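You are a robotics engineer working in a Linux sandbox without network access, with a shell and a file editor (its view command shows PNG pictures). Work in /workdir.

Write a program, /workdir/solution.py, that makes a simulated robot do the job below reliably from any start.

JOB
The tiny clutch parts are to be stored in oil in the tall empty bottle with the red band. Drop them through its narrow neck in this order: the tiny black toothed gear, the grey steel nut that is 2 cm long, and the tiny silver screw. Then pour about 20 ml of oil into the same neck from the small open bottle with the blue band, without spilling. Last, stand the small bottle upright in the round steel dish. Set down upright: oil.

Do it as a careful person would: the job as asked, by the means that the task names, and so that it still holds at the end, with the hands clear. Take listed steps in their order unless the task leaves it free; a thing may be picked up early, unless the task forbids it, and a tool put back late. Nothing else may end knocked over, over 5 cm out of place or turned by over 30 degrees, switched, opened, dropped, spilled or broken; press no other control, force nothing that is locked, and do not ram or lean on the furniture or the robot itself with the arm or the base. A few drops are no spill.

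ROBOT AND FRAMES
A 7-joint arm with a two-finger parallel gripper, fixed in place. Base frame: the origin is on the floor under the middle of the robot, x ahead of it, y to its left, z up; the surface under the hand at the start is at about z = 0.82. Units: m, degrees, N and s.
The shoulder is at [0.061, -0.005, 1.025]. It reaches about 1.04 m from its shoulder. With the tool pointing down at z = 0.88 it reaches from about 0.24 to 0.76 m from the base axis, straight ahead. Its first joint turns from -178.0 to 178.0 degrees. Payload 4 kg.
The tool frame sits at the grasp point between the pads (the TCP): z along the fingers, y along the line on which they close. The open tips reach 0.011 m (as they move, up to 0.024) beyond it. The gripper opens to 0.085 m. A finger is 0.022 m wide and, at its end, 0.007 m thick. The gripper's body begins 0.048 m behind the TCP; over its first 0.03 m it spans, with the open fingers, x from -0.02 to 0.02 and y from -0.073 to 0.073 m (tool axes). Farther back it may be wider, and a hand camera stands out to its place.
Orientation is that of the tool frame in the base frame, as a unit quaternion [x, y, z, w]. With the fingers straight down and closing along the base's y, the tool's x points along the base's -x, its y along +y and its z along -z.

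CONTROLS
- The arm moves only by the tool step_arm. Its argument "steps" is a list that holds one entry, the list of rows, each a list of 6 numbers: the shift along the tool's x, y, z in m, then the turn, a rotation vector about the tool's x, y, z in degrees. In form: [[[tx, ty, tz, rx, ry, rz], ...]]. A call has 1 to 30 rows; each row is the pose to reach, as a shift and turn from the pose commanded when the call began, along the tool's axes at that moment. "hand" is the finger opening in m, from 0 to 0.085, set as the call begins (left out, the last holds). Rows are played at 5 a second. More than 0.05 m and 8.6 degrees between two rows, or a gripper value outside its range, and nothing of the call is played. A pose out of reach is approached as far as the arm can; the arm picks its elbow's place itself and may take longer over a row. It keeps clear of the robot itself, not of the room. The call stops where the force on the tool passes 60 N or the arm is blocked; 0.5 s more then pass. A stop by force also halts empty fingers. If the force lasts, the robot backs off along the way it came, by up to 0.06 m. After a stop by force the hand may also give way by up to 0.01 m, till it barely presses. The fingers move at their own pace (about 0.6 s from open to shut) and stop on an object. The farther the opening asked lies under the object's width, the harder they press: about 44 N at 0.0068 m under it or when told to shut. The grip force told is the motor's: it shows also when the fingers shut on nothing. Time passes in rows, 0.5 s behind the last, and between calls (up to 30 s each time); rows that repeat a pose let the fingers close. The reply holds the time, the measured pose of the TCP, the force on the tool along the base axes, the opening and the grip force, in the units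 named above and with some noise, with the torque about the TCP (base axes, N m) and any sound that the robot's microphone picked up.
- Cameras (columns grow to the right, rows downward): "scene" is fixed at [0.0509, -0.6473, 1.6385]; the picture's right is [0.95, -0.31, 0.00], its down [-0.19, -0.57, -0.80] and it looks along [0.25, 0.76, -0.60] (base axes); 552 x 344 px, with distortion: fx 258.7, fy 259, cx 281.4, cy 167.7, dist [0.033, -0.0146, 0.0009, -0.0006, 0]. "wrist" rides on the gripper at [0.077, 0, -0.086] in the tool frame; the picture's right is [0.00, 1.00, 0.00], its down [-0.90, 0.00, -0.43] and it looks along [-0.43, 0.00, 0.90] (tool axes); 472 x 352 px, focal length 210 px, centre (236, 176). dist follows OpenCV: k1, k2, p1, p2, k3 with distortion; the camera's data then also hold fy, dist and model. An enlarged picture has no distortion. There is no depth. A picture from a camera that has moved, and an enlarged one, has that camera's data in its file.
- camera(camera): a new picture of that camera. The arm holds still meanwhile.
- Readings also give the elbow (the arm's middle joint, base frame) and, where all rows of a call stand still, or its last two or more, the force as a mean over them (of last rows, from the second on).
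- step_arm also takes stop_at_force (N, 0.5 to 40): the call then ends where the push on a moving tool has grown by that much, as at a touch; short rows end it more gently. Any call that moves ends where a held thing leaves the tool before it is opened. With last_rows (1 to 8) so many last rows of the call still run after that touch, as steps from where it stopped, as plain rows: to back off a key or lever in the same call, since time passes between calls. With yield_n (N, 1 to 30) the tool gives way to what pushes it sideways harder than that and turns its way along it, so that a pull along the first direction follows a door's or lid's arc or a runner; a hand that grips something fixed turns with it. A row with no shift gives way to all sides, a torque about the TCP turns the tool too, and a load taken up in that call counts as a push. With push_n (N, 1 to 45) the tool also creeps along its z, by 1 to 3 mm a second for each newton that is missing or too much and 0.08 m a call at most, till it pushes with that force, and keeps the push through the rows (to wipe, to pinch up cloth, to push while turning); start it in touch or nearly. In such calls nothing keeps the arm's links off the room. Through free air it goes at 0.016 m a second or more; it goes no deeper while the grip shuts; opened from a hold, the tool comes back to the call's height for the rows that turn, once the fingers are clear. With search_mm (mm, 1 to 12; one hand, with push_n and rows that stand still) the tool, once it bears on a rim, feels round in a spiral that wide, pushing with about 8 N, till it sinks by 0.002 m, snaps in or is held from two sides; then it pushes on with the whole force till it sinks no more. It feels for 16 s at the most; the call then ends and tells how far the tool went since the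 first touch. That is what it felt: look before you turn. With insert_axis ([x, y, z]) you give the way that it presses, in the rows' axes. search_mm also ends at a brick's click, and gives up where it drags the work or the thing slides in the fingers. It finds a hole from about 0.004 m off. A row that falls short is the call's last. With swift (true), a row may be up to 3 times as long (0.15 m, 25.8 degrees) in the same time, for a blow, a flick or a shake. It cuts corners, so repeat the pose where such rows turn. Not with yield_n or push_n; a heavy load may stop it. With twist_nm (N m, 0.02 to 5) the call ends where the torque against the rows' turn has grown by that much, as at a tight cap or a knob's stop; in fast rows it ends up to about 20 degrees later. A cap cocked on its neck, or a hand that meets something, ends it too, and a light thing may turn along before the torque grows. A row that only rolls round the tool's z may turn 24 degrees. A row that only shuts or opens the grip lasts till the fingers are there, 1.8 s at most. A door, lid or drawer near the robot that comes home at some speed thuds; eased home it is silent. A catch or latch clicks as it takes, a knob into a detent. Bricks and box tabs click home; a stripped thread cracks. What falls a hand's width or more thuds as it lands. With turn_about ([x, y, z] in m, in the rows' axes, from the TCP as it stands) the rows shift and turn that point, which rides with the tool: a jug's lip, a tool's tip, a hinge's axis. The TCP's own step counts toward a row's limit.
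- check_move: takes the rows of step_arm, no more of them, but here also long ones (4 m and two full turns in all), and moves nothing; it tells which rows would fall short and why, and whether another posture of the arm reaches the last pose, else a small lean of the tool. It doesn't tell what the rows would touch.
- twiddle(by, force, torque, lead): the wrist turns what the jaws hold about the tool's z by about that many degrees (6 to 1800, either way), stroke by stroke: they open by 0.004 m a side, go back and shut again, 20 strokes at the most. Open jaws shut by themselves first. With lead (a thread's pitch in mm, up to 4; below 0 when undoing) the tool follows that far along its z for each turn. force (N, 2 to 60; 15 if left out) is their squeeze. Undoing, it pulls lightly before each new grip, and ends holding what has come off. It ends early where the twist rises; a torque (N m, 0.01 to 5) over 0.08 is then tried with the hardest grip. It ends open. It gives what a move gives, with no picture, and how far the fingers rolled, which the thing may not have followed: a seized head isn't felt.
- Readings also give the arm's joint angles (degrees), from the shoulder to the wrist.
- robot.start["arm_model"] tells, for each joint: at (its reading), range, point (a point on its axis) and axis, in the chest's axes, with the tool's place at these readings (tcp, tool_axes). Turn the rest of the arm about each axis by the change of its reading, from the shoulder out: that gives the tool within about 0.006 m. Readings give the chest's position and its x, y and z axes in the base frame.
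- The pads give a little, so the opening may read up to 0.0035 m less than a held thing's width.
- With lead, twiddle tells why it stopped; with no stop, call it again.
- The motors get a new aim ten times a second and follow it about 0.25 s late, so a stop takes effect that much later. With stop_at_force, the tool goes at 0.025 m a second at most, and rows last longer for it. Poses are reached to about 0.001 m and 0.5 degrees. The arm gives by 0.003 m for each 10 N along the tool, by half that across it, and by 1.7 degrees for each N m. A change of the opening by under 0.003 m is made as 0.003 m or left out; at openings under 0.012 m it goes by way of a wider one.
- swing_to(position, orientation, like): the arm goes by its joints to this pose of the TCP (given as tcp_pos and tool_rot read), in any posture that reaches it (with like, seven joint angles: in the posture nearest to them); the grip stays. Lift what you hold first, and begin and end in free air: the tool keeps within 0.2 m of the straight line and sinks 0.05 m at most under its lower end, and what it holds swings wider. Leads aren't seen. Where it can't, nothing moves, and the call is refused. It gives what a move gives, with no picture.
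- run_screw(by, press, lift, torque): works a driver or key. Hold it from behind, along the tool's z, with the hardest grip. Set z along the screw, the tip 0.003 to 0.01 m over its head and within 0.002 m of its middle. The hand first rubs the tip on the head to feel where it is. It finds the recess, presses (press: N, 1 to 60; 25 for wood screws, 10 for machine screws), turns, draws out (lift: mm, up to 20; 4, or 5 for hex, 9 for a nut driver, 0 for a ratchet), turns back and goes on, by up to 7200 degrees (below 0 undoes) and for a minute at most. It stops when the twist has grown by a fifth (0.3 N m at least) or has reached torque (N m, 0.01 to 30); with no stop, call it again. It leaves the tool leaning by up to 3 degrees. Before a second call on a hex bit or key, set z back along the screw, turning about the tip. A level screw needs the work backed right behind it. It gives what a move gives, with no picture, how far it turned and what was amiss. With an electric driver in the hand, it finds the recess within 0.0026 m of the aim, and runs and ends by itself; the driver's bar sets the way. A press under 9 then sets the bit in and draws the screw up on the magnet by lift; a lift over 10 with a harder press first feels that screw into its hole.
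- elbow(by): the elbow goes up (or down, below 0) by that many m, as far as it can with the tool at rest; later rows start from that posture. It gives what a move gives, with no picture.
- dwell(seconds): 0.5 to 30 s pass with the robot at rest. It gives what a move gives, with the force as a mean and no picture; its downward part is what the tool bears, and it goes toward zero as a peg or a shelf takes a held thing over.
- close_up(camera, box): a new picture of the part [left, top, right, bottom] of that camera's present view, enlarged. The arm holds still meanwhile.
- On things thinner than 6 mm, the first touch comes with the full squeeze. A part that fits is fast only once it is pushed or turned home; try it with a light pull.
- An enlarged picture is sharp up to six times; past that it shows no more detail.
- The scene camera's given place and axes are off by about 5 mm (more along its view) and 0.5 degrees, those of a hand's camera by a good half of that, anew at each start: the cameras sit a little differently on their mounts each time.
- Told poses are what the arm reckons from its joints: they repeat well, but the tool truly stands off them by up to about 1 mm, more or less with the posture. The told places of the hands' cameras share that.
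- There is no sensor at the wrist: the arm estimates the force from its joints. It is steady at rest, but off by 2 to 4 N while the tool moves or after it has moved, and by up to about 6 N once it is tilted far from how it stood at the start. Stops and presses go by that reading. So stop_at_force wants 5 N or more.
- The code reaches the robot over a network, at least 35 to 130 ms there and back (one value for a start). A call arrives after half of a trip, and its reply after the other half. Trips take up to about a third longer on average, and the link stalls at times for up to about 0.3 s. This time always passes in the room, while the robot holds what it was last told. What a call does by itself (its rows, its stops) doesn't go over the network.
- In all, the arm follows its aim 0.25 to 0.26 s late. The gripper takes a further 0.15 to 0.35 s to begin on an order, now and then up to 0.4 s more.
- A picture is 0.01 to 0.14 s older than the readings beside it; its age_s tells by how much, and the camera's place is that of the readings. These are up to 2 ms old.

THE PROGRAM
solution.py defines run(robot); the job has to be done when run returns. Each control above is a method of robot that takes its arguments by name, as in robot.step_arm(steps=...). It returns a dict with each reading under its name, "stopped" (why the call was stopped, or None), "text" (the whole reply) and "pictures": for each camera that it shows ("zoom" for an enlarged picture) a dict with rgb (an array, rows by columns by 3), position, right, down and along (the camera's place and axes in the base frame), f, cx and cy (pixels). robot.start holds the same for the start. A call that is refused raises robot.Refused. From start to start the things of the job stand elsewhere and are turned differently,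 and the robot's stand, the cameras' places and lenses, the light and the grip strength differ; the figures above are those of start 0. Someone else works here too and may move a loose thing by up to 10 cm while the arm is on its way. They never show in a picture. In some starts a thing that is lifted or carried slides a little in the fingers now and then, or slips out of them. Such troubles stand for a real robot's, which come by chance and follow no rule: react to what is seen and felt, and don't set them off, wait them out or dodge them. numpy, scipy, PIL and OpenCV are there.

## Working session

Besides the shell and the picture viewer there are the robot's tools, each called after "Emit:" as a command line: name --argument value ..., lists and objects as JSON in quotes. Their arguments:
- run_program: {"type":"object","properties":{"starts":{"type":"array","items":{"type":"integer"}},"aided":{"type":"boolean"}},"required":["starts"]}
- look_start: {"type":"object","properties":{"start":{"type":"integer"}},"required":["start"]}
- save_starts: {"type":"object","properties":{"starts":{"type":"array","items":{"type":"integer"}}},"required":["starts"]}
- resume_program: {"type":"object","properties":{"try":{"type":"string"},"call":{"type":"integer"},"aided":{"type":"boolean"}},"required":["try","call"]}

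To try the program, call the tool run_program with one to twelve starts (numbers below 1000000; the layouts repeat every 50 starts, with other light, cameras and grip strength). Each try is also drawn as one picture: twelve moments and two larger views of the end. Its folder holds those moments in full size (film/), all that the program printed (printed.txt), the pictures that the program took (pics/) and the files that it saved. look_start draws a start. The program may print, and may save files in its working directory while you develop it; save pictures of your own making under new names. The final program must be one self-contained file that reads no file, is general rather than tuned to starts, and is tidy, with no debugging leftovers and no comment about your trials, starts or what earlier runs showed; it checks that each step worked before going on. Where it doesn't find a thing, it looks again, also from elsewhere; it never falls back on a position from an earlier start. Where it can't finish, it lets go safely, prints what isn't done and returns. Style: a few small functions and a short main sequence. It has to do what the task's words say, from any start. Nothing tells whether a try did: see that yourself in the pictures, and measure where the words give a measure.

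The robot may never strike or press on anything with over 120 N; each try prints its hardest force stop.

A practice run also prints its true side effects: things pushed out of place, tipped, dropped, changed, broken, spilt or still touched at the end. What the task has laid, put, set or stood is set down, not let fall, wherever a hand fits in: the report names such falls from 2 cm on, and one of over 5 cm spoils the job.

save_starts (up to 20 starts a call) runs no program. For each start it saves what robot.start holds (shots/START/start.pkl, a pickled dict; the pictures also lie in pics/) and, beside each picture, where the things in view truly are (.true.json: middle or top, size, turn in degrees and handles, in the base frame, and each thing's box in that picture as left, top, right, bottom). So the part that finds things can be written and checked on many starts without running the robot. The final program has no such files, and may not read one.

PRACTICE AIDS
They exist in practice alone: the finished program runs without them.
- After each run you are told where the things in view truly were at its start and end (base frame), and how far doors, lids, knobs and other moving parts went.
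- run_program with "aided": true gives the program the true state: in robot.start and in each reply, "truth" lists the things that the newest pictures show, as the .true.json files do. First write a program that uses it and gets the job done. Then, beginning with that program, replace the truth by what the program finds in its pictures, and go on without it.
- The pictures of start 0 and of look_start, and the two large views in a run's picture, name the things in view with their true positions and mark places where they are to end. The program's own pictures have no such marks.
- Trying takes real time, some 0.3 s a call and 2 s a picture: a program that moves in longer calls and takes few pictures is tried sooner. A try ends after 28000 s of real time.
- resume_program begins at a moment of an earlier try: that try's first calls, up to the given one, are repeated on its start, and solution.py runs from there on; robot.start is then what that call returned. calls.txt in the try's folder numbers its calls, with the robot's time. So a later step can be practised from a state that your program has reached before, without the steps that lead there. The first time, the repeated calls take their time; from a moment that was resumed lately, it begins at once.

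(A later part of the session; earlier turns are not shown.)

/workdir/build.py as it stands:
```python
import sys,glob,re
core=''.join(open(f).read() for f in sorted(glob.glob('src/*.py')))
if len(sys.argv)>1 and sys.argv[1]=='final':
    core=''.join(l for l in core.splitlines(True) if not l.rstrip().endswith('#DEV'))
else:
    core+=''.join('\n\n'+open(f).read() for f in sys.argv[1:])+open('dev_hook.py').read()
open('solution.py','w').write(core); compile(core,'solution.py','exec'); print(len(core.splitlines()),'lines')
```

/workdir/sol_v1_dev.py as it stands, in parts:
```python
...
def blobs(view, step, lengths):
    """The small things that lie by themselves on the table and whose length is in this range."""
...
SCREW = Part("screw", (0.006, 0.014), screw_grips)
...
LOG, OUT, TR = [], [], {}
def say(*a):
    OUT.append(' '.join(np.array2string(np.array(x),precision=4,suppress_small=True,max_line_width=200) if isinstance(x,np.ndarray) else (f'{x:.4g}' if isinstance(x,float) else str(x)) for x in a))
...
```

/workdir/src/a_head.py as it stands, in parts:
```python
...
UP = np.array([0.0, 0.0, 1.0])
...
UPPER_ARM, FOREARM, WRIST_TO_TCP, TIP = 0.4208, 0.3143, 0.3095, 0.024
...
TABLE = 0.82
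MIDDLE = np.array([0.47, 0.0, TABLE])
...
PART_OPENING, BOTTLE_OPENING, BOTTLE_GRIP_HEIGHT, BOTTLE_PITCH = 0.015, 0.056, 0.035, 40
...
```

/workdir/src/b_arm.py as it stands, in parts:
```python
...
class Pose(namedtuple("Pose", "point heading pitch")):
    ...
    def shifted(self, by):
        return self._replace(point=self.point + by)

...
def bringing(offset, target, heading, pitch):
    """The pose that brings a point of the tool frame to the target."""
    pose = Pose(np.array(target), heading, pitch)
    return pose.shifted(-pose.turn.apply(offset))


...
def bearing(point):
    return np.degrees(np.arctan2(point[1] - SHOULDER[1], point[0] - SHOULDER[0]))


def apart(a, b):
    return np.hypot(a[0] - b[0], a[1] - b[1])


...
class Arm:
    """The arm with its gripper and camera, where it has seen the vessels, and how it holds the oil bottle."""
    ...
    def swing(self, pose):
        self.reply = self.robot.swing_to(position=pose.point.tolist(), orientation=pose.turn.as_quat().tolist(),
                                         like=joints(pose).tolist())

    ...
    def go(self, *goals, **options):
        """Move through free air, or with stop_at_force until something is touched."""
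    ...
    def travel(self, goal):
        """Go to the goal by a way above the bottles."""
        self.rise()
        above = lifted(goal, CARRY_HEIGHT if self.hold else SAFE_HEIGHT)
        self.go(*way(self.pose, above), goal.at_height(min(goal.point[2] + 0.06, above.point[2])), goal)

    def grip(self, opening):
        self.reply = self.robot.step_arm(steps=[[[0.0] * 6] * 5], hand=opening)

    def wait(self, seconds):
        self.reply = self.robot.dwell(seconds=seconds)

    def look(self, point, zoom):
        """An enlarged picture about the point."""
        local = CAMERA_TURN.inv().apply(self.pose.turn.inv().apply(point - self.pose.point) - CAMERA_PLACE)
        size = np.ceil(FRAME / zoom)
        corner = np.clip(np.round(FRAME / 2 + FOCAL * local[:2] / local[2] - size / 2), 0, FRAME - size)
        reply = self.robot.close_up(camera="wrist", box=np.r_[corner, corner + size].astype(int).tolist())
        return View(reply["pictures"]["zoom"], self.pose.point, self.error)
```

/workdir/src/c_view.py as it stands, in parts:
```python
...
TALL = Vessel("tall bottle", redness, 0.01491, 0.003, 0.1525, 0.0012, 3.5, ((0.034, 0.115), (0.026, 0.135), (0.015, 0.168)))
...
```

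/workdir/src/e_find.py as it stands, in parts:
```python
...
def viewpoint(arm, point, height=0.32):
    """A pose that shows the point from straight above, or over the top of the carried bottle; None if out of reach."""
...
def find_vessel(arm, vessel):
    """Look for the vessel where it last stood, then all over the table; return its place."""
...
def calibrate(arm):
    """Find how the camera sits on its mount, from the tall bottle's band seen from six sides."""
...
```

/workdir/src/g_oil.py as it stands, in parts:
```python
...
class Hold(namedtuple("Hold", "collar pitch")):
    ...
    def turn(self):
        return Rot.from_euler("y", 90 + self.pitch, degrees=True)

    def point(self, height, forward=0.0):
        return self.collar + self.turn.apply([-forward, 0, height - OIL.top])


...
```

```bash
cd /workdir && for f in runs/0{18,19,20,22,24}*/log.txt; do grep -B3 "gripped screw" $f | grep -E "blob screw.*True|pinch|gripped" | tr '\n' ' ' | sed "s#^#${f:5:12} #; s/gripped screw/G/g; s/blob screw/\n   B/g" | cut -c1-200 | grep -E "^   B" | sed -E "s#^ +B#${f:5:11}#; s/\[[0-9. ]+\] True clutch screw//"; echo; done | grep .
```

```text
018_start0/ [0.5796 0.1677] 9.6 5.5  1.7   pinch 1.987 90 0 0.006 0.2061   G 0.0088 44.1 [-0.0685 -0.2885  0.6   ] [0.4, 0.4, 1.3] 
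019_start21 [0.6298 0.1165] 9 5.8  0.5   pinch 0.0666 90 0 0.0063 0.2355   G 0.0089 30.2 [ 0.0766 -0.4059  1.1   ] [-0.4, -0.3, 4.7] 
019_start24 [0.5798 0.0676] 8.8 5.4  1.6   pinch -0.5259 90 0 0.006 0.1962   G 0.0083 22.5 [0.4522 0.3997 1.8   ] [0.9, -1.3, 2.8] 
019_start26 [0.5293 0.117 ] 9 5.6  1.2   pinch 0.7153 90 0 0.0069 0.1002   G 0.0086 31 [ 0.173  -0.6439  0.8   ] [-0.3, -0.5, 0.2] 
019_start3/ [0.6301 0.1173] 8.8 5.4  1.3   pinch -1.517 90 0 0.0069 0.0694   G 0.0092 34.3 [ 0.8366 -0.4639  1.2   ] [-0.7, 0.6, 1.0] 
019_start7/ [0.5808 0.0667] 9.2 5.9  1.1   pinch -2.549 90 0 0.005759 0.1373   G 0.0092 22.4 [0.7775 0.1238 1.    ] [0.8, 1.2, 3.2] 
019_start8/ [0.581  0.0675] 8.8 5.6  1.8   pinch -0.6879 97 0 0.006 0.0098   G 0 16.6 [0.5807 1.0728 4.2383] [-0.3, 0.9, 5.4]   
019_start8/ [0.5801 0.0665] 8.8 5.5  1.8   pinch -13.98 97 -0.002 0.006232 0.009508   G 0.0079 26.9 [ 0.1415 -0.1052  1.2383] [-0.7, 0.3, 2.5]   
019_start8/ [0.5553 0.1045] 9.2 6.4  1.4   pinch 47.54 97 -0.002 0.005938 0.008631   G 0.0091 11.1 [0.1919 0.5023 1.2383] [-1.0, 1.1, 5.1] 
020_start1/ [0.6305 0.1176] 9 5.4  1.7   pinch -0.01452 90 0 0.0063 0.03411   G 0.0091 39 [0.1382 0.1651 0.6   ] [2.4, 0.4, 2.8] 
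020_start13 [0.63   0.0666] 8.8 5.4  0.6   pinch -0.2052 90 0 0.0069 0.04526   G 0.0085 26.3 [0.0068 0.4161 0.9   ] [0.0, -0.7, 1.6] 
020_start15 [0.5801 0.1172] 9 6  1.2   pinch -0.628 90 0 0.0054 0.09176   G 0.0088 35.3 [-0.3014  0.6587  0.9   ] [-1.4, 2.6, 3.1] 
020_start22 [0.5797 0.1173] 8.8 6.2  1.3   pinch -1.402 90 0 0.006059 0.06676   G 0.0084 39.2 [ 0.4968 -0.2862  1.6   ] [-1.3, 1.5, 4.7] 
020_start27 [0.5801 0.067 ] 9 5.6  1.0   pinch 0.7924 90 0 0.006 0.0426   G 0.0087 27.8 [ 0.541  -0.5323  1.1   ] [-0.9, -0.2, 1.0] 
020_start3/ [0.6297 0.1173] 9 6  1.3   pinch -0.4059 90 0 0.0066 0.0691   G 0.0084 34.4 [0.461  0.4932 1.2   ] [1.4, -0.2, 3.4] 
020_start6/ [0.5301 0.117 ] 9 6.2  1.0   pinch -0.2112 90 -0.002 0.006418 0.008917   G 0.0084 31.6 [-0.5244  0.2332  1.2   ] [0.2, 0.7, -0.6] 
020_start8/ [0.5808 0.0675] 8.9 6.2  1.7   pinch 2.591 97 0.002 0.006118 0.008566   G 0.0053 23.7 [0.564  0.0026 1.1383] [-1.6, 1.0, 2.0] 
022_start10 [0.5799 0.1174] 8.9 6.6  1.4   pinch 5.742 90 0 0.006118 0.1842   G 0.0087 25.2 [ 0.9594 -0.3944  1.    ] [1.4, -0.9, 2.6] 
022_start11 [0.5309 0.067 ] 9 5.8  1.3   pinch -0.4369 90 0 0.0057 0.09267   G 0.0093 9.7 [ 0.179  -0.1624  1.3   ] [0.0, -0.7, 3.7] 
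022_start12 [0.5805 0.1178] 8.8 5.8  1.9   pinch 1.712 90 0 0.0063 0.1329   G 0.0088 22.5 [-0.291   0.4121  1.7   ] [-1.2, 2.3, 2.4] 
022_start14 [0.5299 0.0668] 9 5.6  0.8   pinch 1.41 90 0 0.0066 0.07178   G 0.0085 40.7 [-0.5334 -0.2083  1.    ] [0.1, 0.6, 2.9] 
022_start16 [0.5802 0.1668] 8.8 5.8  0.8   pinch 0.06989 90 0 0.006359 0.1046   G 0.0092 32.5 [ 0.3334 -0.3312  1.1   ] [-3.8, -0.6, 3.5] 
022_start17 [0.5806 0.1154] 8.7 6.2  0.8   pinch -3.097 90 0 0.006359 0.2107   G 0.0092 27.9 [ 0.0939 -0.0222  0.1   ] [-0.4, -0.9, 0.9] 
022_start18 [0.5799 0.1174] 8.8 5.8  1.4   pinch 0.8048 90 0 0.0069 0.08065   G 0.0092 22.6 [0.412  0.2311 1.8   ] [-2.0, -0.4, 1.8] 
022_start19 [0.5301 0.1173] 9.1 6.3  1.3   pinch 3.359 90 0 0.006 0.07723   G 0.0088 14.8 [0.6753 0.0895 1.1   ] [-1.0, -1.0, 3.9]   
022_start19 [0.5423 0.0183] 9.2 6.4  1.8   pinch -36.71 90 0 0.005938 0.1605   G 0.0092 35.8 [ 1.2864 -0.1638  1.1   ] [0.3, 1.0, 5.1] 
022_start2/ [0.579  0.1662] 8.6 5.9  1.0   pinch -3.279 90 0 0.006418 0.07779   G 0.009 25.8 [ 0.2859 -0.1892  0.5   ] [-3.2, -1.6, -0.4] 
022_start4/ [0.6294 0.1171] 9 6  1.2   pinch 2.026 90 0 0.006 0.1727   G 0.0084 34.5 [0.0344 0.4359 1.    ] [1.1, 2.3, 4.9]   
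022_start4/ [0.5047 0.0572] 9.3 6.8  1.8   pinch 4.095 90 0 0.006 0.03516   G 0.0087 34.4 [ 0.5312 -0.3256  0.6   ] [0.6, -0.6, 4.8] 
022_start5/ [0.5799 0.1176] 9.2 5.6  1.6   pinch -0.3929 90 0 0.006 0.09853   G 0.0048 38.1 [0.2675 0.2417 0.9   ] [1.3, 0.6, 0.4] 
022_start9/ [0.5801 0.0673] 9 6.4  1.3   pinch 5.525 90 0 0.006059 0.06873   G 0.0077 5.6 [ 0.4345 -0.0981  3.1   ] [-0.4, -0.4, 4.6]   
022_start9/ [0.5804 0.0666] 8.9 5.8  0.7   pinch 6.607 90 0 0.006118 0.06874   G 0.0049 18.6 [0.7389 0.1822 1.    ] [-0.1, 0.4, 5.6] 
024_start20 [0.6297 0.1174] 8.8 5.6  1.4   pinch -1.206 90 0 0.0063 0.1242   G 0 29 [1.346 0.099 5.3  ] [-0.3, -0.1, 0.3]   
024_start20 [0.63   0.1208] 9 5.4  0.8   pinch -1.837 90 0 0.0057 0.1248   G 0.0092 35.7 [-0.1923  0.0641  1.1   ] [0.0, -0.4, 1.8] 
024_start21 [0.6294 0.1163] 9.1 5.7  0.7   pinch -2.874 90 0 0.006118 0.2356   G 0 21.1 [0.2912 1.4521 4.8   ] [-2.0, 0.4, 9.3]   
024_start21 [0.6299 0.1169] 8.8 5.8  0.9   pinch 0.7536 90 0 0.006359 0.2346   G 0 20.7 [1.4517 1.9378 5.    ] [0.1, 1.1, 6.6]   
024_start21 [0.6296 0.1174] 8.8 5.8  1.6   pinch -3.944 90 0 0.006536 0.2345   G 0.0089 30.6 [0.522  0.2402 1.    ] [-0.1, 0.4, 4.2] 
024_start23 [0.5801 0.0673] 9 5.6  1.3   pinch 0.4227 90 0 0.0063 0.1137   G 0 26.1 [1.1045 0.0677 5.3   ] [1.3, 0.1, 7.4]   
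024_start23 [0.5804 0.0684] 9 5.4  0.7   pinch -0.3346 90 0 0.0063 0.1131   G 0.0087 31.8 [ 0.2914 -0.3572  1.2   ] [1.4, 1.4, 3.7] 
024_start24 [0.5798 0.0675] 9 6.4  1.5   pinch -0.5419 90 0 0.006 0.1963   G 0.009 22.6 [ 1.0078 -0.6658  1.7   ] [0.2, -1.1, 5.2] 
024_start25 [0.5802 0.1178] 9 5.6  1.8   pinch 0.6206 90 0 0.0063 0.03558   G 0.0085 36.4 [-0.3192  0.2953  1.1   ] [1.0, 0.2, -0.9] 
024_start26 [0.529  0.1171] 8.8 5.8  1.5   pinch 0.2168 90 0 0.006 0.1001   G 0.009 31.9 [0.0864 1.0262 0.4   ] [0.5, -0.5, 2.3] 
024_start29 [0.579  0.0671] 8.8 5.8  1.5   pinch -0.6202 90 0 0.0072 0.107   G 0.0085 29.9 [0.0757 0.6625 0.5   ] [0.4, -0.3, 0.4] 
024_start52 [0.5801 0.1669] 9 6.2  0.9   pinch 0.5243 90 0 0.006 0.07671   G 0 18.9 [ 1.2107 -1.6572  4.9   ] [-1.8, -2.3, 8.2]   
024_start52 [0.5807 0.1646] 8.9 6  0.7   pinch -2.513 90 0 0.006118 0.08025   G 0.0092 28.7 [-0.3219  0.5079  0.8   ] [-1.1, -1.5, 3.9] 
024_start53 [0.6304 0.118 ] 8.9 5.4  2.0   pinch 2.28 90 0 0.006 0.06989   G 0.0087 23 [ 0.4255 -0.8697  1.4   ] [0.8, -0.2, 3.0] 
024_start55 [0.5798 0.1169] 8.8 5.6  0.9   pinch -0.6888 90 0 0.0063 0.09878   G 0.0094 9.9 [-0.0336  0.5253  1.1   ] [-1.2, 1.5, 4.4] 
024_start72 [0.5795 0.1171] 9.1 6.4  1.2   pinch -5.466 90 0 0.006477 0.06511   G 0.0092 25.4 [ 0.3777 -0.0845  1.    ] [1.7, 1.5, 3.4] 
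```

```bash
cd /workdir && ls; ls runs | head -40 | tr '\n' ' '; grep -l -i screw runs/0{0,1}*/printed.txt runs/0{0,1}*/log.txt 2>/dev/null | tr '\n' ' '
```

```text
build.py
collect1.py
dev_base.py
dev_dose.py
dev_hook.py
dev_resume.py
err.pkl
exp_fall.py
exp_pour.py
exp_screw.py
lean_data.pkl
lib0.py
lib1.py
lsthings.py
m.png
m1.png
m2.png
m_scene0.png
m_scene1.png
m_wrist0.png
m_wrist1.png
mont.py
pics
runs
shots
sol_v1_dev.py
solution.py
src
src_old
start0
t_blue.py
t_blue2.py
t_body.py
t_cal.py
t_cal2.py
t_feat.py
t_hand.py
t_lean.py
t_lean2.py
t_lean3.py
t_lean4.py
t_lean5.py
t_lean6.py
t_lean7.py
t_lean8.py
t_lean9.py
t_level.py
t_lib.py
t_norm.py
t_off.py
t_plan.py
t_reach.py
t_ring.py
t_seg.py
t_show.py
t_sum.py
t_track.py
tools.py
vol.py
003_start0 004_start1 004_start2 004_start3 004_start4 005_start0 006_start0 007_start0 008_start9 009_start21 010_start21 011_start0 011_start4 012_start0 012_start1 012_start13 012_start19 012_start3 012_start5 012_start6 012_start7 012_start8 012_start9 013_start0 013_start3 013_start7 014_start10 014_start19 014_start24 015_start26 015_start7 016_start19 016_start26 017_start0 018_start0 019_start21 019_start24 019_start26 019_start3 019_start7 runs/003_start0/printed.txt runs/004_start1/printed.txt runs/004_start2/printed.txt runs/004_start3/printed.txt runs/004_start4/printed.txt runs/011_start0/printed.txt runs/011_start4/printed.txt runs/012_start0/printed.txt runs/012_start1/printed.txt runs/012_start13/printed.txt runs/012_start19/printed.txt runs/012_start3/printed.txt runs/012_start5/printed.txt runs/012_start6/printed.txt runs/012_start7/printed.txt runs/012_start8/printed.txt runs/012_start9/printed.txt runs/017_start0/printed.txt runs/014_start10/log.txt runs/014_start19/log.txt runs/014_start24/log.txt runs/017_start0/log.txt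 runs/018_start0/log.txt runs/019_start21/log.txt runs/019_start24/log.txt runs/019_start26/log.txt runs/019_start3/log.txt runs/019_start7/log.txt runs/019_start8/log.txt 
```

```bash
cd /workdir && cat exp_screw.py | head -50; for r in runs/013* runs/011* runs/012*; do echo $r; grep -v -E "^(truly|start)" $r/printed.txt | grep -i -E "screw|across|along|side|width" | head -12 | cut -c1-160; done | head -90
```

```text
def st(n): t=TR[n]; return (t['centre'],t['yaw'],t['tilt'])
def main(robot):
    a=Arm(robot); n='clutch screw'
    for t in robot.start['truth']: TR[t['name']]=t
    swing(a,[0.5,0.1,1.1],facing(0,90)); snap(a,'parts',[0.6,0.12,0.82],2)
    for y in (0.05,0.2,0.12):
        if n not in TR: snap(a,'parts',[0.6,y,0.82],4)
    home=xy(n)
    rng=np.random.default_rng(int(robot.start['pictures']['wrist']['rgb'].sum()))
    for it in range(5):
        Q=xy(n); r0=radial(Q)
        a.go(np.r_[Q[:2],1.04]-0.0765*u(r0),facing(r0,90),hand=0.016); snap(a,'top '+n,Q,6)
        Q=xy(n); az=(TR[n]['yaw']+90+90)%180-90
        G=Q+[0,0,0.024]
        a.go(np.r_[G[:2],1.0],facing(az,90)); a.go(G+[0,0,0.035],step=0.03); snap(a,'low '+n,Q,6)
        a.go(G+[0,0,0.006],step=0.02)
        r=a.go(G-[0,0,0.0006],step=0.002)
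        s0=st(n)
        r=a.hand(0.0); say('grip',s0,az,r['width'],r['finger_force'],r['tcp_pos'],r['wrist_force'])
        tips=lambda: a.p+a.R.apply([0,0,0.024])
        a.go(a.p+[0,0,0.03],step=0.01); snap(a,'held '+n,tips(),6); say('  held',a.last['width'],st(n))
        a.go(np.r_[a.p[:2],1.065],step=0.03); a.go([0.4,0.0,1.065],facing(0,90),step=0.03); snap(a,'over '+n,tips(),6); say('  over',a.last['width'],st(n))
        if a.last['width']<0.001: say('LOST'); return
        P=home+[rng.uniform(-0.02,0.0),rng.uniform(-0.02,0.02),0.024+0.004]
        a.go(np.r_[P[:2],1.065],facing(rng.uniform(-40,40),90),step=0.03); a.go(P,step=0.03); snap(a,'put '+n,tips(),6); say('  put',a.last['width'],st(n))
        a.hand(0.016); a.go(a.p+[0,0,0.1])
runs/013_start0
runs/013_start3
runs/013_start7
runs/011_start0
stopped stopped in row 6: the force on the tool changed by as much as was asked; the commanded pose now lies on the row's line, as far along as the tool got
[0.6468, 0.1377, 0.8488] [-1.7, -0.1, 1.0] stopped in row 6: the force on the tool changed by as much as was asked; the commanded pose now lies on the row's lin
drop {'stopped': None, 'clock': 62.3, 'tcp_pos': [0.3714, -0.0515, 1.0166], 'tool_rot': [0.997, -0.082, -0.003, 0.0], 'wrist_force': [-1.3, 1.4, 0.0], 'mean for
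drop {'stopped': None, 'clock': 83.5, 'tcp_pos': [0.3728, -0.0516, 1.0168], 'tool_rot': [0.997, -0.082, -0.003, 0.002], 'wrist_force': [-0.7, 1.4, -0.1], 'mean 
clutch screw moved [0. 0. 0.]
stopped stopped in row 7: the force on the tool changed by as much as was asked; the commanded pose now lies on the row's line, as far along as the tool got
[0.5799, 0.1659, 0.844] [0.1, -0.3, 1.6] stopped in row 7: the force on the tool changed by as much as was asked; the commanded pose now lies on the row's line,
{'name': 'clutch screw', 'centre': [0.58, 0.167, 0.854], 'size': [0.008, 0.006, 0.005], 'yaw': -92.0, 'tilt': 27, 'foot_top_z': [0.851, 0.858]} [0.4433, 0.019, 
drop {'stopped': None, 'clock': 109.0, 'tcp_pos': [0.3772, -0.0524, 1.0156], 'tool_rot': [0.98, 0.2, 0.002, -0.002], 'wrist_force': [-0.6, 1.5, -1.4], 'mean for
{'name': 'clutch screw', 'centre': [0.58, 0.167, 0.854], 'size': [0.008, 0.006, 0.005], 'yaw': -92.0, 'tilt': 27, 'foot_top_z': [0.851, 0.858]}
runs/011_start4
drop {'stopped': None, 'clock': 59.0, 'tcp_pos': [0.3724, 0.0129, 1.0159], 'tool_rot': [1.0, 0.018, 0.001, -0.001], 'wrist_force': [1.0, 1.3, 1.3], 'mean force'
drop {'stopped': None, 'clock': 83.7, 'tcp_pos': [0.376, 0.0155, 1.012], 'tool_rot': [1.0, 0.019, 0.006, 0.002], 'wrist_force': [-0.3, 0.0, 7.9], 'mean force': 
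clutch screw moved [0. 0. 0.]
stopped stopped in row 7: the force on the tool changed by as much as was asked; the commanded pose now lies on the row's line, as far along as the tool got
[0.6298, 0.1157, 0.8439] [-0.4, 0.5, 3.5] stopped in row 7: the force on the tool changed by as much as was asked; the commanded pose now lies on the row's line
{'name': 'clutch screw', 'centre': [0.379, 0.011, 1.044], 'size': [0.008, 0.006, 0.005], 'yaw': -177.0, 'tilt': 27, 'foot_top_z': [1.04, 1.047]} [0.3786, 0.0117
drop {'stopped': None, 'clock': 107.4, 'tcp_pos': [0.3789, 0.0123, 1.0161], 'tool_rot': [1.0, 0.022, 0.001, -0.001], 'wrist_force': [0.6, 0.5, 2.7], 'mean force
{'name': 'clutch screw', 'centre': [0.38, 0.016, 0.835], 'size': [0.008, 0.006, 0.005], 'yaw': -174.0, 'tilt': 61, 'foot_top_z': [0.831, 0.84]}
runs/012_start0
MOVED top clutch screw exhaust coupler [0.655, 0.215, 0.833] [0.668, 0.2, 0.833] -90.0 -90.0 92.2
MOVED top clutch screw clutch shoe [0.667, 0.096, 0.822] [0.669, 0.124, 0.822] -51.0 -54.0 92.2
MOVED top clutch screw exhaust coupler [0.668, 0.2, 0.833] [0.681, 0.183, 0.833] -90.0 -90.0 92.2
MOVED top clutch screw clutch shoe [0.669, 0.124, 0.822] [0.667, 0.096, 0.822] -54.0 -51.0 92.2
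MOVED near clutch screw exhaust coupler [0.681, 0.183, 0.833] [0.655, 0.215, 0.833] -90.0 -90.0 92.2
MOVED near clutch screw exhaust coupler [0.655, 0.215, 0.833] [0.668, 0.2, 0.833] -90.0 -90.0 92.2
MOVED near clutch screw clutch shoe [0.667, 0.096, 0.822] [0.669, 0.124, 0.822] -51.0 -54.0 92.2
MOVED near clutch screw exhaust coupler [0.668, 0.2, 0.833] [0.681, 0.183, 0.833] -90.0 -90.0 92.2
MOVED near clutch screw clutch shoe [0.669, 0.124, 0.822] [0.667, 0.096, 0.822] -54.0 -51.0 92.2
MOVED high clutch screw exhaust coupler [0.681, 0.183, 0.833] [0.655, 0.215, 0.833] -90.0 -90.0 93.4
MOVED high clutch screw exhaust coupler [0.655, 0.215, 0.833] [0.668, 0.2, 0.833] -90.0 -90.0 93.4
MOVED high clutch screw exhaust coupler [0.668, 0.2, 0.833] [0.681, 0.183, 0.833] -90.0 -90.0 93.4
runs/012_start1
MOVED top clutch screw exhaust coupler [0.731, 0.133, 0.833] [0.705, 0.165, 0.833] -90.0 -90.0 94.6
MOVED top clutch screw exhaust coupler [0.705, 0.165, 0.833] [0.717, 0.15, 0.833] -90.0 -90.0 94.6
MOVED top clutch screw exhaust coupler [0.717, 0.15, 0.833] [0.731, 0.133, 0.833] -90.0 -90.0 94.6
MOVED top clutch screw clutch shoe [0.717, 0.046, 0.822] [0.719, 0.073, 0.822] -51.0 -54.0 94.6
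MOVED top clutch screw clutch shoe [0.719, 0.073, 0.822] [0.717, 0.046, 0.822] -54.0 -51.0 94.6
MOVED near clutch screw exhaust coupler [0.731, 0.133, 0.833] [0.705, 0.165, 0.833] -90.0 -90.0 94.6
MOVED near clutch screw exhaust coupler [0.705, 0.165, 0.833] [0.717, 0.15, 0.833] -90.0 -90.0 94.6
MOVED near clutch screw exhaust coupler [0.717, 0.15, 0.833] [0.731, 0.133, 0.833] -90.0 -90.0 94.6
MOVED near clutch screw clutch shoe [0.717, 0.046, 0.822] [0.719, 0.073, 0.822] -51.0 -54.0 94.6
MOVED near clutch screw clutch shoe [0.719, 0.073, 0.822] [0.717, 0.046, 0.822] -54.0 -51.0 94.6
MOVED high clutch screw exhaust coupler [0.731, 0.133, 0.833] [0.705, 0.165, 0.833] -90.0 -90.0 96.1
MOVED high clutch screw exhaust coupler [0.705, 0.165, 0.833] [0.717, 0.15, 0.833] -90.0 -90.0 96.1
runs/012_start13
MOVED top clutch screw exhaust coupler [0.731, 0.083, 0.833] [0.705, 0.115, 0.833] -90.0 -90.0 84.2
MOVED top clutch screw exhaust coupler [0.705, 0.115, 0.833] [0.717, 0.1, 0.833] -90.0 -90.0 84.2
MOVED top clutch screw exhaust coupler [0.717, 0.1, 0.833] [0.731, 0.083, 0.833] -90.0 -90.0 84.2
MOVED top clutch screw clutch shoe [0.719, 0.024, 0.822] [0.717, -0.004, 0.822] -54.0 -51.0 84.2
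MOVED near clutch screw exhaust coupler [0.731, 0.083, 0.833] [0.705, 0.115, 0.833] -90.0 -90.0 84.2
MOVED near clutch screw exhaust coupler [0.705, 0.115, 0.833] [0.717, 0.1, 0.833] -90.0 -90.0 84.2
MOVED near clutch screw exhaust coupler [0.717, 0.1, 0.833] [0.731, 0.083, 0.833] -90.0 -90.0 84.2
MOVED near clutch screw clutch shoe [0.717, -0.004, 0.822] [0.719, 0.024, 0.822] -51.0 -54.0 84.2
MOVED near clutch screw clutch shoe [0.719, 0.024, 0.822] [0.717, -0.004, 0.822] -54.0 -51.0 84.2
MOVED high clutch screw exhaust coupler [0.731, 0.083, 0.833] [0.705, 0.115, 0.833] -90.0 -90.0 85.4
MOVED high clutch screw exhaust coupler [0.705, 0.115, 0.833] [0.717, 0.1, 0.833] -90.0 -90.0 85.4
MOVED high clutch screw exhaust coupler [0.717, 0.1, 0.833] [0.731, 0.083, 0.833] -90.0 -90.0 85.4
runs/012_start19
MOVED top clutch screw exhaust coupler [0.605, 0.165, 0.833] [0.617, 0.15, 0.833] -90.0 -90.0 97.3
MOVED top clutch screw exhaust coupler [0.617, 0.15, 0.833] [0.631, 0.133, 0.833] -90.0 -90.0 97.3
MOVED top clutch screw clutch shoe [0.619, 0.073, 0.822] [0.617, 0.046, 0.822] -54.0 -51.0 97.3
MOVED near clutch screw exhaust coupler [0.631, 0.133, 0.833] [0.605, 0.165, 0.833] -90.0 -90.0 97.3
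MOVED near clutch screw exhaust coupler [0.605, 0.165, 0.833] [0.617, 0.15, 0.833] -90.0 -90.0 97.3
MOVED near clutch screw exhaust coupler [0.617, 0.15, 0.833] [0.631, 0.133, 0.833] -90.0 -90.0 97.3
MOVED near clutch screw clutch shoe [0.617, 0.046, 0.822] [0.619, 0.073, 0.822] -51.0 -54.0 97.3
MOVED near clutch screw clutch shoe [0.619, 0.073, 0.822] [0.617, 0.046, 0.822] -54.0 -51.0 97.3
MOVED high clutch screw exhaust coupler [0.631, 0.133, 0.833] [0.605, 0.165, 0.833] -90.0 -90.0 98.9
MOVED high clutch screw exhaust coupler [0.605, 0.165, 0.833] [0.617, 0.15, 0.833] -90.0 -90.0 98.9
MOVED high clutch screw exhaust coupler [0.617, 0.15, 0.833] [0.631, 0.133, 0.833] -90.0 -90.0 98.9
MOVED high clutch screw clutch shoe [0.617, 0.046, 0.822] [0.619, 0.073, 0.822] -51.0 -54.0 98.9
runs/012_start3
MOVED top clutch screw exhaust coupler [0.731, 0.133, 0.833] [0.705, 0.165, 0.833] -90.0 -90.0 91.3
MOVED top clutch screw exhaust coupler [0.705, 0.165, 0.833] [0.717, 0.15, 0.833] -90.0 -90.0 91.3
MOVED top clutch screw exhaust coupler [0.717, 0.15, 0.833] [0.731, 0.133, 0.833] -90.0 -90.0 91.3
MOVED top clutch screw clutch shoe [0.717, 0.046, 0.822] [0.719, 0.073, 0.822] -51.0 -54.0 91.3
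MOVED top clutch screw clutch shoe [0.719, 0.073, 0.822] [0.717, 0.046, 0.822] -54.0 -51.0 91.3
MOVED near clutch screw exhaust coupler [0.731, 0.133, 0.833] [0.705, 0.165, 0.833] -90.0 -90.0 91.3
MOVED near clutch screw exhaust coupler [0.705, 0.165, 0.833] [0.717, 0.15, 0.833] -90.0 -90.0 91.3
MOVED near clutch screw exhaust coupler [0.717, 0.15, 0.833] [0.731, 0.133, 0.833] -90.0 -90.0 91.3
MOVED near clutch screw clutch shoe [0.717, 0.046, 0.822] [0.719, 0.073, 0.822] -51.0 -54.0 91.3
MOVED near clutch screw clutch shoe [0.719, 0.073, 0.822] [0.717, 0.046, 0.822] -54.0 -51.0 91.3
MOVED high clutch screw exhaust coupler [0.731, 0.133, 0.833] [0.705, 0.165, 0.833] -90.0 -90.0 92.7
MOVED high clutch screw exhaust coupler [0.705, 0.165, 0.833] [0.717, 0.15, 0.833] -90.0 -90.0 92.7
runs/012_start5
MOVED top clutch screw exhaust coupler [0.655, 0.165, 0.833] [0.667, 0.15, 0.833] -90.0 -90.0 91.1
```

```bash
cd /workdir && cat > dev_screw.py <<'E'
def dev_main(robot):
    arm=Arm(robot); arm.swing(viewpoint(arm, MIDDLE, 0.48)); calibrate(arm); find_vessel(arm,TALL)
    rng=np.random.default_rng(int(robot.start['pictures']['wrist']['rgb'].sum()))
    arm.travel(viewpoint(arm,np.array([0.58,0.11,TABLE]))); arm.look(np.array([0.58,0.11,TABLE]),2)
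    home=np.r_[TR['clutch screw']['centre'][:2],TABLE]; near=home
    for it in range(24):
        style=STYLES[it%len(STYLES)]
        arm.travel(viewpoint(arm,near)); v=arm.look(near,4)
        near=np.r_[TR['clutch screw']['centre'][:2],TABLE]
        bs=[b for b in blobs(v,0.0002,SCREW.lengths) if apart(b.point,near)<0.005]
        if not bs:
            v=arm.look(near,2); near=np.r_[TR['clutch screw']['centre'][:2],TABLE]; say('NOBLOB',near); continue
        b=bs[0]; hd=(b.heading+style[0]-bearing(b.point)+90)%180-90+bearing(b.point)
        pose=bringing(np.array([0,0,TIP]),b.point+style[1]*UP,hd,90)
        try:
            arm.grip(PART_OPENING); arm.travel(pose.shifted(0.03*UP)); arm.go(pose,step=0.003,stop_at_force=7)
            z0=1000*(arm.pose.point-pose.point)[2]; f0=arm.reply['wrist_force'][2]
            arm.grip(0.0); w,f,z=arm.reply['width'],arm.reply['finger_force'],1000*(arm.pose.point-pose.point)[2]
            if not arm.holding: say('RES',style,'MISS',z0,f0,w,f,z); arm.grip(PART_OPENING); continue
            try:
                arm.go(pose.shifted(0.035*UP),step=0.01); w1=arm.reply['width']
                arm.go(pose.shifted(0.035*UP)._replace(heading=hd+30).shifted(np.array([-0.02,0.03,0.0])),pose.shifted(0.12*UP),pose.shifted(0.035*UP))
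                arm.wait(3)
                arm.look(arm.pose.point-TIP*UP,4); t=TR['clutch screw']
                off=1000*arm.pose.turn.inv().apply(np.array(t['centre'])-arm.pose.point)
                say('RES',style,'OK',z0,f0,w,f,z,w1,arm.reply['width'],arm.reply['finger_force'],off.round(1))
                P=bringing(np.array([0,0,TIP]),home+np.r_[rng.uniform(-0.015,0.005),rng.uniform(-0.01,0.01),0.001],bearing(home)+rng.uniform(-70,70),90)
                arm.go(P.shifted(0.03*UP)); arm.go(P,step=0.005,stop_at_force=6); arm.grip(PART_OPENING); near=np.r_[P.point[:2],TABLE]
            except Trouble as t: say('RES',style,'SLIP',z0,f0,w,f,z,t); arm.grip(PART_OPENING)
        except Trouble as t: say('RES',style,'TROUBLE',t)
STYLES=[(90,-0.0008),(0,-0.0008),(0,0.0005)]
E
python build.py dev_screw.py
```

```text
970 lines
```

Emit:
run_program --starts '[21,23,20,9]' --aided true

```text
start 21: the program ran to its end; ended at 364 s after 197 calls; force stops 0; side effects: none; picture: runs/025_start21/film.png
truly, at the start (base frame, m): fuel bottle middle [0.436, -0.185, 0.904], turned -72.0 degrees; shock oil bottle middle [0.436, 0.354, 0.864], turned -64.0 degrees; steel parts dish middle [0.592, -0.298, 0.832], turned 146.0 degrees
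truly, at the end (base frame, m): pinion gear middle [0.704, 0.089, 0.824], turned -90.0 degrees; fuel bottle middle [0.436, -0.185, 0.904], turned -72.0 degrees; clutch screw middle [0.625, 0.112, 0.824], turned -82.0 degrees; shock oil bottle middle [0.436, 0.354, 0.864], turned -64.0 degrees; steel parts dish middle [0.592, -0.298, 0.832], turned 146.0 degrees; wheel nut middle [0.658, 0.218, 0.85], turned -57.0 degrees; front foam wheel middle [0.666, 0.223, 0.85], turned -57.0 degrees; exhaust coupler middle [0.705, 0.165, 0.833], turned -90.0 degrees; exhaust coupler middle [0.717, 0.15, 0.833], turned -90.0 degrees; exhaust coupler middle [0.731, 0.133, 0.833], turned -90.0 degrees; clutch shoe middle [0.719, 0.073, 0.822], turned -54.0 degrees; clutch shoe middle [0.717, 0.046, 0.822], turned -51.0 degrees; front left suspension arm middle [0.702, 0.239, 0.841], turned to -0.0 degrees (shut 0.0, open 4.0); battery box lid middle [0.767, 0.161, 0.86], turned -57.0 degrees; flywheel middle [0.745, 0.097, 0.826], turned -54.0 degrees; clutch bell middle [0.772, 0.058, 0.833], turned -90.0 degrees
truly, parts that move: front left suspension arm turns from 0 (shut) to 4 (open) degrees: -0 at the start, -0 to -0 on the way, -0 at the end; tank lid turns from 0 (shut) to 85 (open) degrees: -0 at the start, -0 to -0 on the way, -0 at the end

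start 23: the program ran to its end; ended at 685 s after 321 calls; force stops 0; side effects: none; picture: runs/025_start23/film.png
truly, at the start (base frame, m): fuel bottle middle [0.317, 0.024, 0.904], turned -16.0 degrees; shock oil bottle middle [0.516, 0.248, 0.864], turned 165.0 degrees; steel parts dish middle [0.566, -0.208, 0.832], turned -75.0 degrees; front foam wheel middle [0.616, 0.173, 0.85], turned -57.0 degrees; front left suspension arm middle [0.652, 0.189, 0.841], turned to -0.0 degrees (shut 0.0, open 4.0)
truly, at the end (base frame, m): pinion gear middle [0.654, 0.039, 0.824], turned -90.0 degrees; fuel bottle middle [0.317, 0.024, 0.904], turned -16.0 degrees; clutch nut middle [0.669, 0.054, 0.83], turned -80.0 degrees; clutch screw middle [0.579, 0.064, 0.822], turned -176.0 degrees; shock oil bottle middle [0.516, 0.248, 0.864], turned 165.0 degrees; steel parts dish middle [0.566, -0.208, 0.832], turned -75.0 degrees; exhaust coupler middle [0.655, 0.115, 0.833], turned -90.0 degrees; exhaust coupler middle [0.667, 0.1, 0.833], turned -90.0 degrees; clutch shoe middle [0.669, 0.022, 0.822], turned -54.0 degrees; exhaust coupler middle [0.681, 0.083, 0.833], turned -90.0 degrees; wheel nut middle [0.608, 0.168, 0.85], turned -57.0 degrees; clutch shoe middle [0.667, -0.004, 0.822], turned -51.0 degrees; front foam wheel middle [0.616, 0.173, 0.85], turned -57.0 degrees; front belt pulley middle [0.671, 0.137, 0.842], turned to 1.4 degrees (shut 0.0, open 360.0); flywheel middle [0.695, 0.046, 0.826], turned -54.0 degrees; cup washer middle [0.683, 0.001, 0.821], turned -90.0 degrees
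truly, parts that move: front left suspension arm turns from 0 (shut) to 4 (open) degrees: -0 at the start, -0 to -0 on the way, -0 at the end; front belt pulley turns from 0 (shut) to 360 (open) degrees: 1.4 at the start, 1.4 to 1.4 on the way, 1.4 at the end; tank lid turns from 0 (shut) to 85 (open) degrees: -0 at the start, -0 to -0 on the way, -0 at the end; front left steering knuckle turns from -18 (shut) to 18 (open) degrees: -0 at the start, -0 to -0 on the way, -0 at the end

start 20: the program ran to its end; ended at 208 s after 137 calls; force stops 0; side effects: none; picture: runs/025_start20/film.png
truly, at the start (base frame, m): fuel bottle middle [0.409, 0.092, 0.904], turned -46.0 degrees; shock oil bottle middle [0.571, 0.353, 0.864], turned 66.0 degrees; steel parts dish middle [0.592, -0.29, 0.832], turned 36.0 degrees
truly, at the end (base frame, m): pinion gear middle [0.704, 0.089, 0.824], turned -90.0 degrees; fuel bottle middle [0.409, 0.092, 0.904], turned -46.0 degrees; clutch screw middle [0.622, 0.113, 0.824], turned 75.0 degrees; shock oil bottle middle [0.571, 0.353, 0.864], turned 66.0 degrees; steel parts dish middle [0.592, -0.29, 0.832], turned 36.0 degrees; wheel nut middle [0.658, 0.218, 0.85], turned -57.0 degrees; front foam wheel middle [0.666, 0.223, 0.85], turned -57.0 degrees; exhaust coupler middle [0.705, 0.165, 0.833], turned -90.0 degrees; exhaust coupler middle [0.717, 0.15, 0.833], turned -90.0 degrees; exhaust coupler middle [0.731, 0.133, 0.833], turned -90.0 degrees; clutch shoe middle [0.719, 0.072, 0.822], turned -54.0 degrees; clutch shoe middle [0.717, 0.046, 0.822], turned -51.0 degrees; battery box lid middle [0.768, 0.16, 0.86], turned -57.0 degrees; flywheel middle [0.745, 0.096, 0.826], turned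 -54.0 degrees; clutch bell middle [0.772, 0.058, 0.833], turned -90.0 degrees; tank lid middle [0.801, 0.195, 0.877], turned to -0.0 degrees (shut 0.0, open 85.0)
truly, parts that move: tank lid turns from 0 (shut) to 85 (open) degrees: -0 at the start, -0 to -0 on the way, -0 at the end; rear belt pulley turns from 0 (shut) to 360 (open) degrees: 1.9 at the start, 1.9 to 1.9 on the way, 1.9 at the end

start 9: the program ran to its end; ended at 746 s after 339 calls; force stops 0; side effects: none; picture: runs/025_start9/film.png
truly, at the start (base frame, m): fuel bottle middle [0.362, -0.001, 0.904], turned 35.0 degrees; shock oil bottle middle [0.49, 0.172, 0.864], turned -4.0 degrees; steel parts dish middle [0.548, -0.445, 0.832], turned -15.0 degrees; front foam wheel middle [0.616, 0.173, 0.85], turned -57.0 degrees
truly, at the end (base frame, m): pinion gear middle [0.654, 0.039, 0.824], turned -90.0 degrees; fuel bottle middle [0.362, -0.001, 0.904], turned 35.0 degrees; clutch nut middle [0.669, 0.055, 0.83], turned -80.0 degrees; clutch screw middle [0.567, 0.072, 0.822], turned 68.0 degrees; shock oil bottle middle [0.49, 0.172, 0.864], turned -4.0 degrees; steel parts dish middle [0.548, -0.445, 0.832], turned -15.0 degrees; exhaust coupler middle [0.655, 0.115, 0.833], turned -90.0 degrees; exhaust coupler middle [0.667, 0.1, 0.833], turned -90.0 degrees; front foam wheel middle [0.616, 0.173, 0.85], turned -57.0 degrees; exhaust coupler middle [0.681, 0.083, 0.833], turned -90.0 degrees; clutch shoe middle [0.669, 0.023, 0.822], turned -54.0 degrees; front belt pulley middle [0.671, 0.137, 0.842], turned to 1.4 degrees (shut 0.0, open 360.0); clutch shoe middle [0.667, -0.004, 0.822], turned -51.0 degrees; flywheel middle [0.695, 0.047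, 0.826], turned -54.0 degrees; cup washer middle [0.683, 0.001, 0.821], turned -90.0 degrees; front left suspension arm middle [0.652, 0.189, 0.841], turned to -0.0 degrees (shut 0.0, open 4.0)
truly, parts that move: front belt pulley turns from 0 (shut) to 360 (open) degrees: 1.4 at the start, 1.4 to 1.4 on the way, 1.4 at the end; front left suspension arm turns from 0 (shut) to 4 (open) degrees: -0 at the start, -0 to -0 on the way, -0 at the end; tank lid turns from 0 (shut) to 85 (open) degrees: -0 at the start, -0 to -0 on the way, -0 at the end; front left steering knuckle turns from -18 (shut) to 18 (open) degrees: -0 at the start, -0 to -0 on the way, -0 at the end
```

```bash
cd /workdir && for s in 21 23 20 9; do echo == $s; grep -E "RES|NOBLOB|Error" runs/025_start$s/log.txt | uniq -c | sed 's/^ *1 //; s/RES //' | cut -c1-130; done
```

```text
== 21
(90, -0.0008) OK 1.2 4.4 0.0089 30.6 1.1 0.0089 0.0089 30.6 [ 0.1 -0.5 22.5]
(0, -0.0008) OK 1.1 4 0.0048 28.2 1 0.0048 0.0048 28.8 [-0.7  0.1 20.5]
(0, 0.0005) OK 0.4 1.3 0.0048 27.9 1.1 0.0048 0.0048 28.3 [-1.  -0.8 23.6]
(90, -0.0008) MISS 1.3 4.7 0 24.6 0.9
NOBLOB [0.675 0.13  0.82 ]
(0, 0.0005) OK 0.3 2.5 0.0048 28.4 1.2 0.0048 0.0048 28.3 [ 1.4 -0.2 22.8]
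(90, -0.0008) OK 1 3.6 0.0092 30.3 1.1 0.0092 0.0092 31.1 [-0.4 -0.1 16.9]
(0, -0.0008) OK 1.2 2.1 0.0056 28.2 1.1 0.0056 0.0056 28.2 [ 0.4 -0.4 21. ]
(0, 0.0005) OK -0.1 2.8 0.0048 28.3 0.6 0.0048 0.0048 28.6 [ 1.1 -0.5 22.6]
(90, -0.0008) OK 1 4.8 0.0048 27.6 0.8 0.0048 0.0048 28.2 [ 0.  -0.3 17.1]
      6 NOBLOB [0.63  0.124 0.82 ]
(0, -0.0008) OK 1 4.5 0.0056 28.3 1 0.0056 0.0056 28.2 [-0.4 -0.4 19.7]
      7 NOBLOB [0.625 0.112 0.82 ]
== 23
(90, -0.0008) OK 1 4.5 0.0093 32.3 0.9 0.0093 0.0093 32 [ 1.2  0.7 19.9]
(0, -0.0008) OK 1 3.7 0.0055 28.9 0.8 0.0055 0.0055 29 [ 0.5 -0.2 20. ]
(0, 0.0005) OK 0.3 -0.5 0.0049 29 0.3 0.0049 0.0049 29.2 [ 2.   0.2 20.6]
(90, -0.0008) SLIP 1.1 3.1 0.0087 13 1 what the fingers held slipped out
(0, -0.0008) OK 1.1 2.9 0.0043 28.7 0.9 0.0043 0.0043 28.2 [ 5.4  0.1 -0.7]
(0, 0.0005) MISS 0.9 1.4 0 22 3.8
(90, -0.0008) OK 1.1 2.3 0.0084 6.6 1 0.0084 0.0084 6.8 [ 0.9  0.3 20.4]
(0, -0.0008) OK 1.1 2.7 0.0055 29.9 1 0.0055 0.0049 28.8 [-0.9  0.6 24.1]
(0, 0.0005) OK 0.3 0.8 0.0055 29.4 0.4 0.0055 0.0055 29 [ 0.  -0.2 23.1]
(90, -0.0008) MISS 1.2 2.2 0 25.6 4.8
(0, -0.0008) OK 1.1 5 0.0043 28 0.9 0.0043 0.0043 28.7 [ 2.2 -0.1 11.4]
(0, 0.0005) OK 0.4 0.6 0.0049 29 1.4 0.0049 0.0049 29.1 [ 1.5  0.5 22.3]
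(90, -0.0008) OK 1.2 3.3 0.0093 32.7 1.1 0.0093 0.0084 32.2 [ 0.2 -0.4 15.7]
(0, -0.0008) SLIP 1.1 2.7 0.0049 29.4 0.9 what the fingers held slipped out
(0, 0.0005) SLIP 0.2 0.6 0.0049 29.6 0.8 what the fingers held slipped out
(90, -0.0008) OK 1.1 2.7 0.0093 31.8 1 0.0093 0.0093 31.7 [-0.8 -0.  19.5]
(0, -0.0008) OK 1.2 2.7 0.0055 7.7 1.1 0.0055 0.0055 7.1 [-2.   0.8 20.2]
(0, 0.0005) SLIP 0.5 -0.3 0.0049 29.8 1 what the fingers held slipped out
(90, -0.0008) OK 1.1 2.4 0.0084 31.7 1 0.0084 0.0084 31.6 [ 0.4  0.1 19.6]
(0, -0.0008) OK 1.1 3 0.0055 29.9 1.1 0.0055 0.0055 29.9 [-0.9  0.3 22.3]
(0, 0.0005) MISS 0.6 -0.6 0 25.7 3.8
(90, -0.0008) OK 1.2 2.5 0.0093 32.3 1.1 0.0093 0.0049 28.4 [-5.8 -0.4 12. ]
(0, -0.0008) OK 1.2 3.1 0.0055 30.2 1.2 0.0055 0.0049 28.4 [-1.  -0.2 24.2]
(0, 0.0005) OK -0.3 1.1 0.0049 28.5 0.8 0.0049 0.0049 29 [-1.3 -0.1 23.2]
== 20
(90, -0.0008) OK 1.2 2.5 0.0092 35.6 1.1 0.0092 0.0092 35.7 [-0.2  0.7 17.5]
(0, -0.0008) OK 1.1 2.1 0.0043 32.3 0.9 0.0043 0.0043 32.4 [ 6.1 -0.1  0.7]
(0, 0.0005) OK 1.11e-13 -0.9 0.0052 33.1 -0.1 0.0052 0.0052 32.9 [ 0.1  0.4 21.1]
(90, -0.0008) OK 1.3 0.7 0.0049 32.5 1.1 0.0049 0.0049 32.3 [-1.1  0.7 15.8]
     20 NOBLOB [0.622 0.113 0.82 ]
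== 9
(90, -0.0008) MISS 1.2 3.2 0 15.3 0.8
(0, -0.0008) OK 1.2 5.5 0.0053 18.8 1.1 0.0053 0.0053 18.3 [-0.2 -0.  19. ]
(0, 0.0005) OK -0.1 2 0.0049 18.2 -0.1 0.0049 0.0049 17.9 [ 0.8  0.5 18.7]
(90, -0.0008) OK 1.1 4.3 0.0091 20.9 1.1 0.0091 0.0091 20.4 [-1.4  0.  19.7]
(0, -0.0008) OK 1.4 5.4 0.0056 19.7 1.5 0.0049 0.0049 18.9 [-1.  -0.6 23. ]
(0, 0.0005) SLIP 0.3 1.5 0.0049 18.5 1.2 what the fingers held slipped out
(90, -0.0008) OK 1.1 3.7 0.0091 21 1.1 0.0091 0.0091 20.5 [-0.3  0.4 18.8]
(0, -0.0008) OK 1.1 3.9 0.0049 17.8 1.2 0.0049 0.0049 18 [ 1.5 -0.3 14.4]
(0, 0.0005) OK 0.2 1.3 0.0049 18 0.3 0.0049 0.0049 18.7 [ 0.4 -0.2 17.6]
(90, -0.0008) OK 1.2 3.5 0.0091 21.1 1.2 0.0091 0.0088 21.2 [-0.4 -0.3 19.5]
(0, -0.0008) OK 1.2 3.2 0.0049 18.9 2.2 0.0049 0.0049 18.4 [-1.4  0.7 23.4]
(0, 0.0005) OK -0.1 0.7 0.0049 18.3 1.6 0.0046 0.0046 17.5 [-1.3 -0.2 23.4]
(90, -0.0008) OK 1.2 3.3 0.0088 11.5 1.3 0.0088 0.0088 11.7 [-0.1  0.2 22. ]
(0, -0.0008) OK 1.2 3.4 0.0056 19.4 1.2 0.0049 0.0049 18.8 [ 0.7  0.5 22.6]
(0, 0.0005) OK 0.3 1.3 0.0049 18.4 0.4 0.0049 0.0049 18.6 [ 0.4  0.5 21.8]
(90, -0.0008) MISS 1.2 4.2 0 17 5.4
(0, -0.0008) OK 1.5 2.6 0.0056 18.6 1.5 0.0056 0.0056 18.5 [ 0.7 -0.  21.3]
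(0, 0.0005) OK -0.1 1.9 0.0049 19 0.4 0.0049 0.0049 18.6 [ 0.8  0.5 22.3]
(90, -0.0008) OK 1.1 4.1 0.0084 20.7 1 0.0084 0.0084 20.5 [ 0.1  0.6 22.4]
(0, -0.0008) OK 1.2 3.3 0.0056 19 1 0.0056 0.0056 18.6 [-0.1 -0.2 21.4]
(0, 0.0005) OK 1.11e-13 1.9 0.0049 18.2 0.5 0.0049 0.0049 18.4 [ 0.8 -0.  22.3]
(90, -0.0008) OK 1.3 3.7 0.0091 5.8 1.3 0.0091 0.0091 5.8 [ 0.8 -0.3 19.9]
(0, -0.0008) OK 1.3 4.2 0.0049 18.5 1.3 0.0049 0.0049 18.3 [ 0.9  0.  21.5]
(0, 0.0005) OK 1.11e-13 1.2 0.0049 18.8 1 0.0049 0.0049 18 [-0.2 -0.2 23.2]
```

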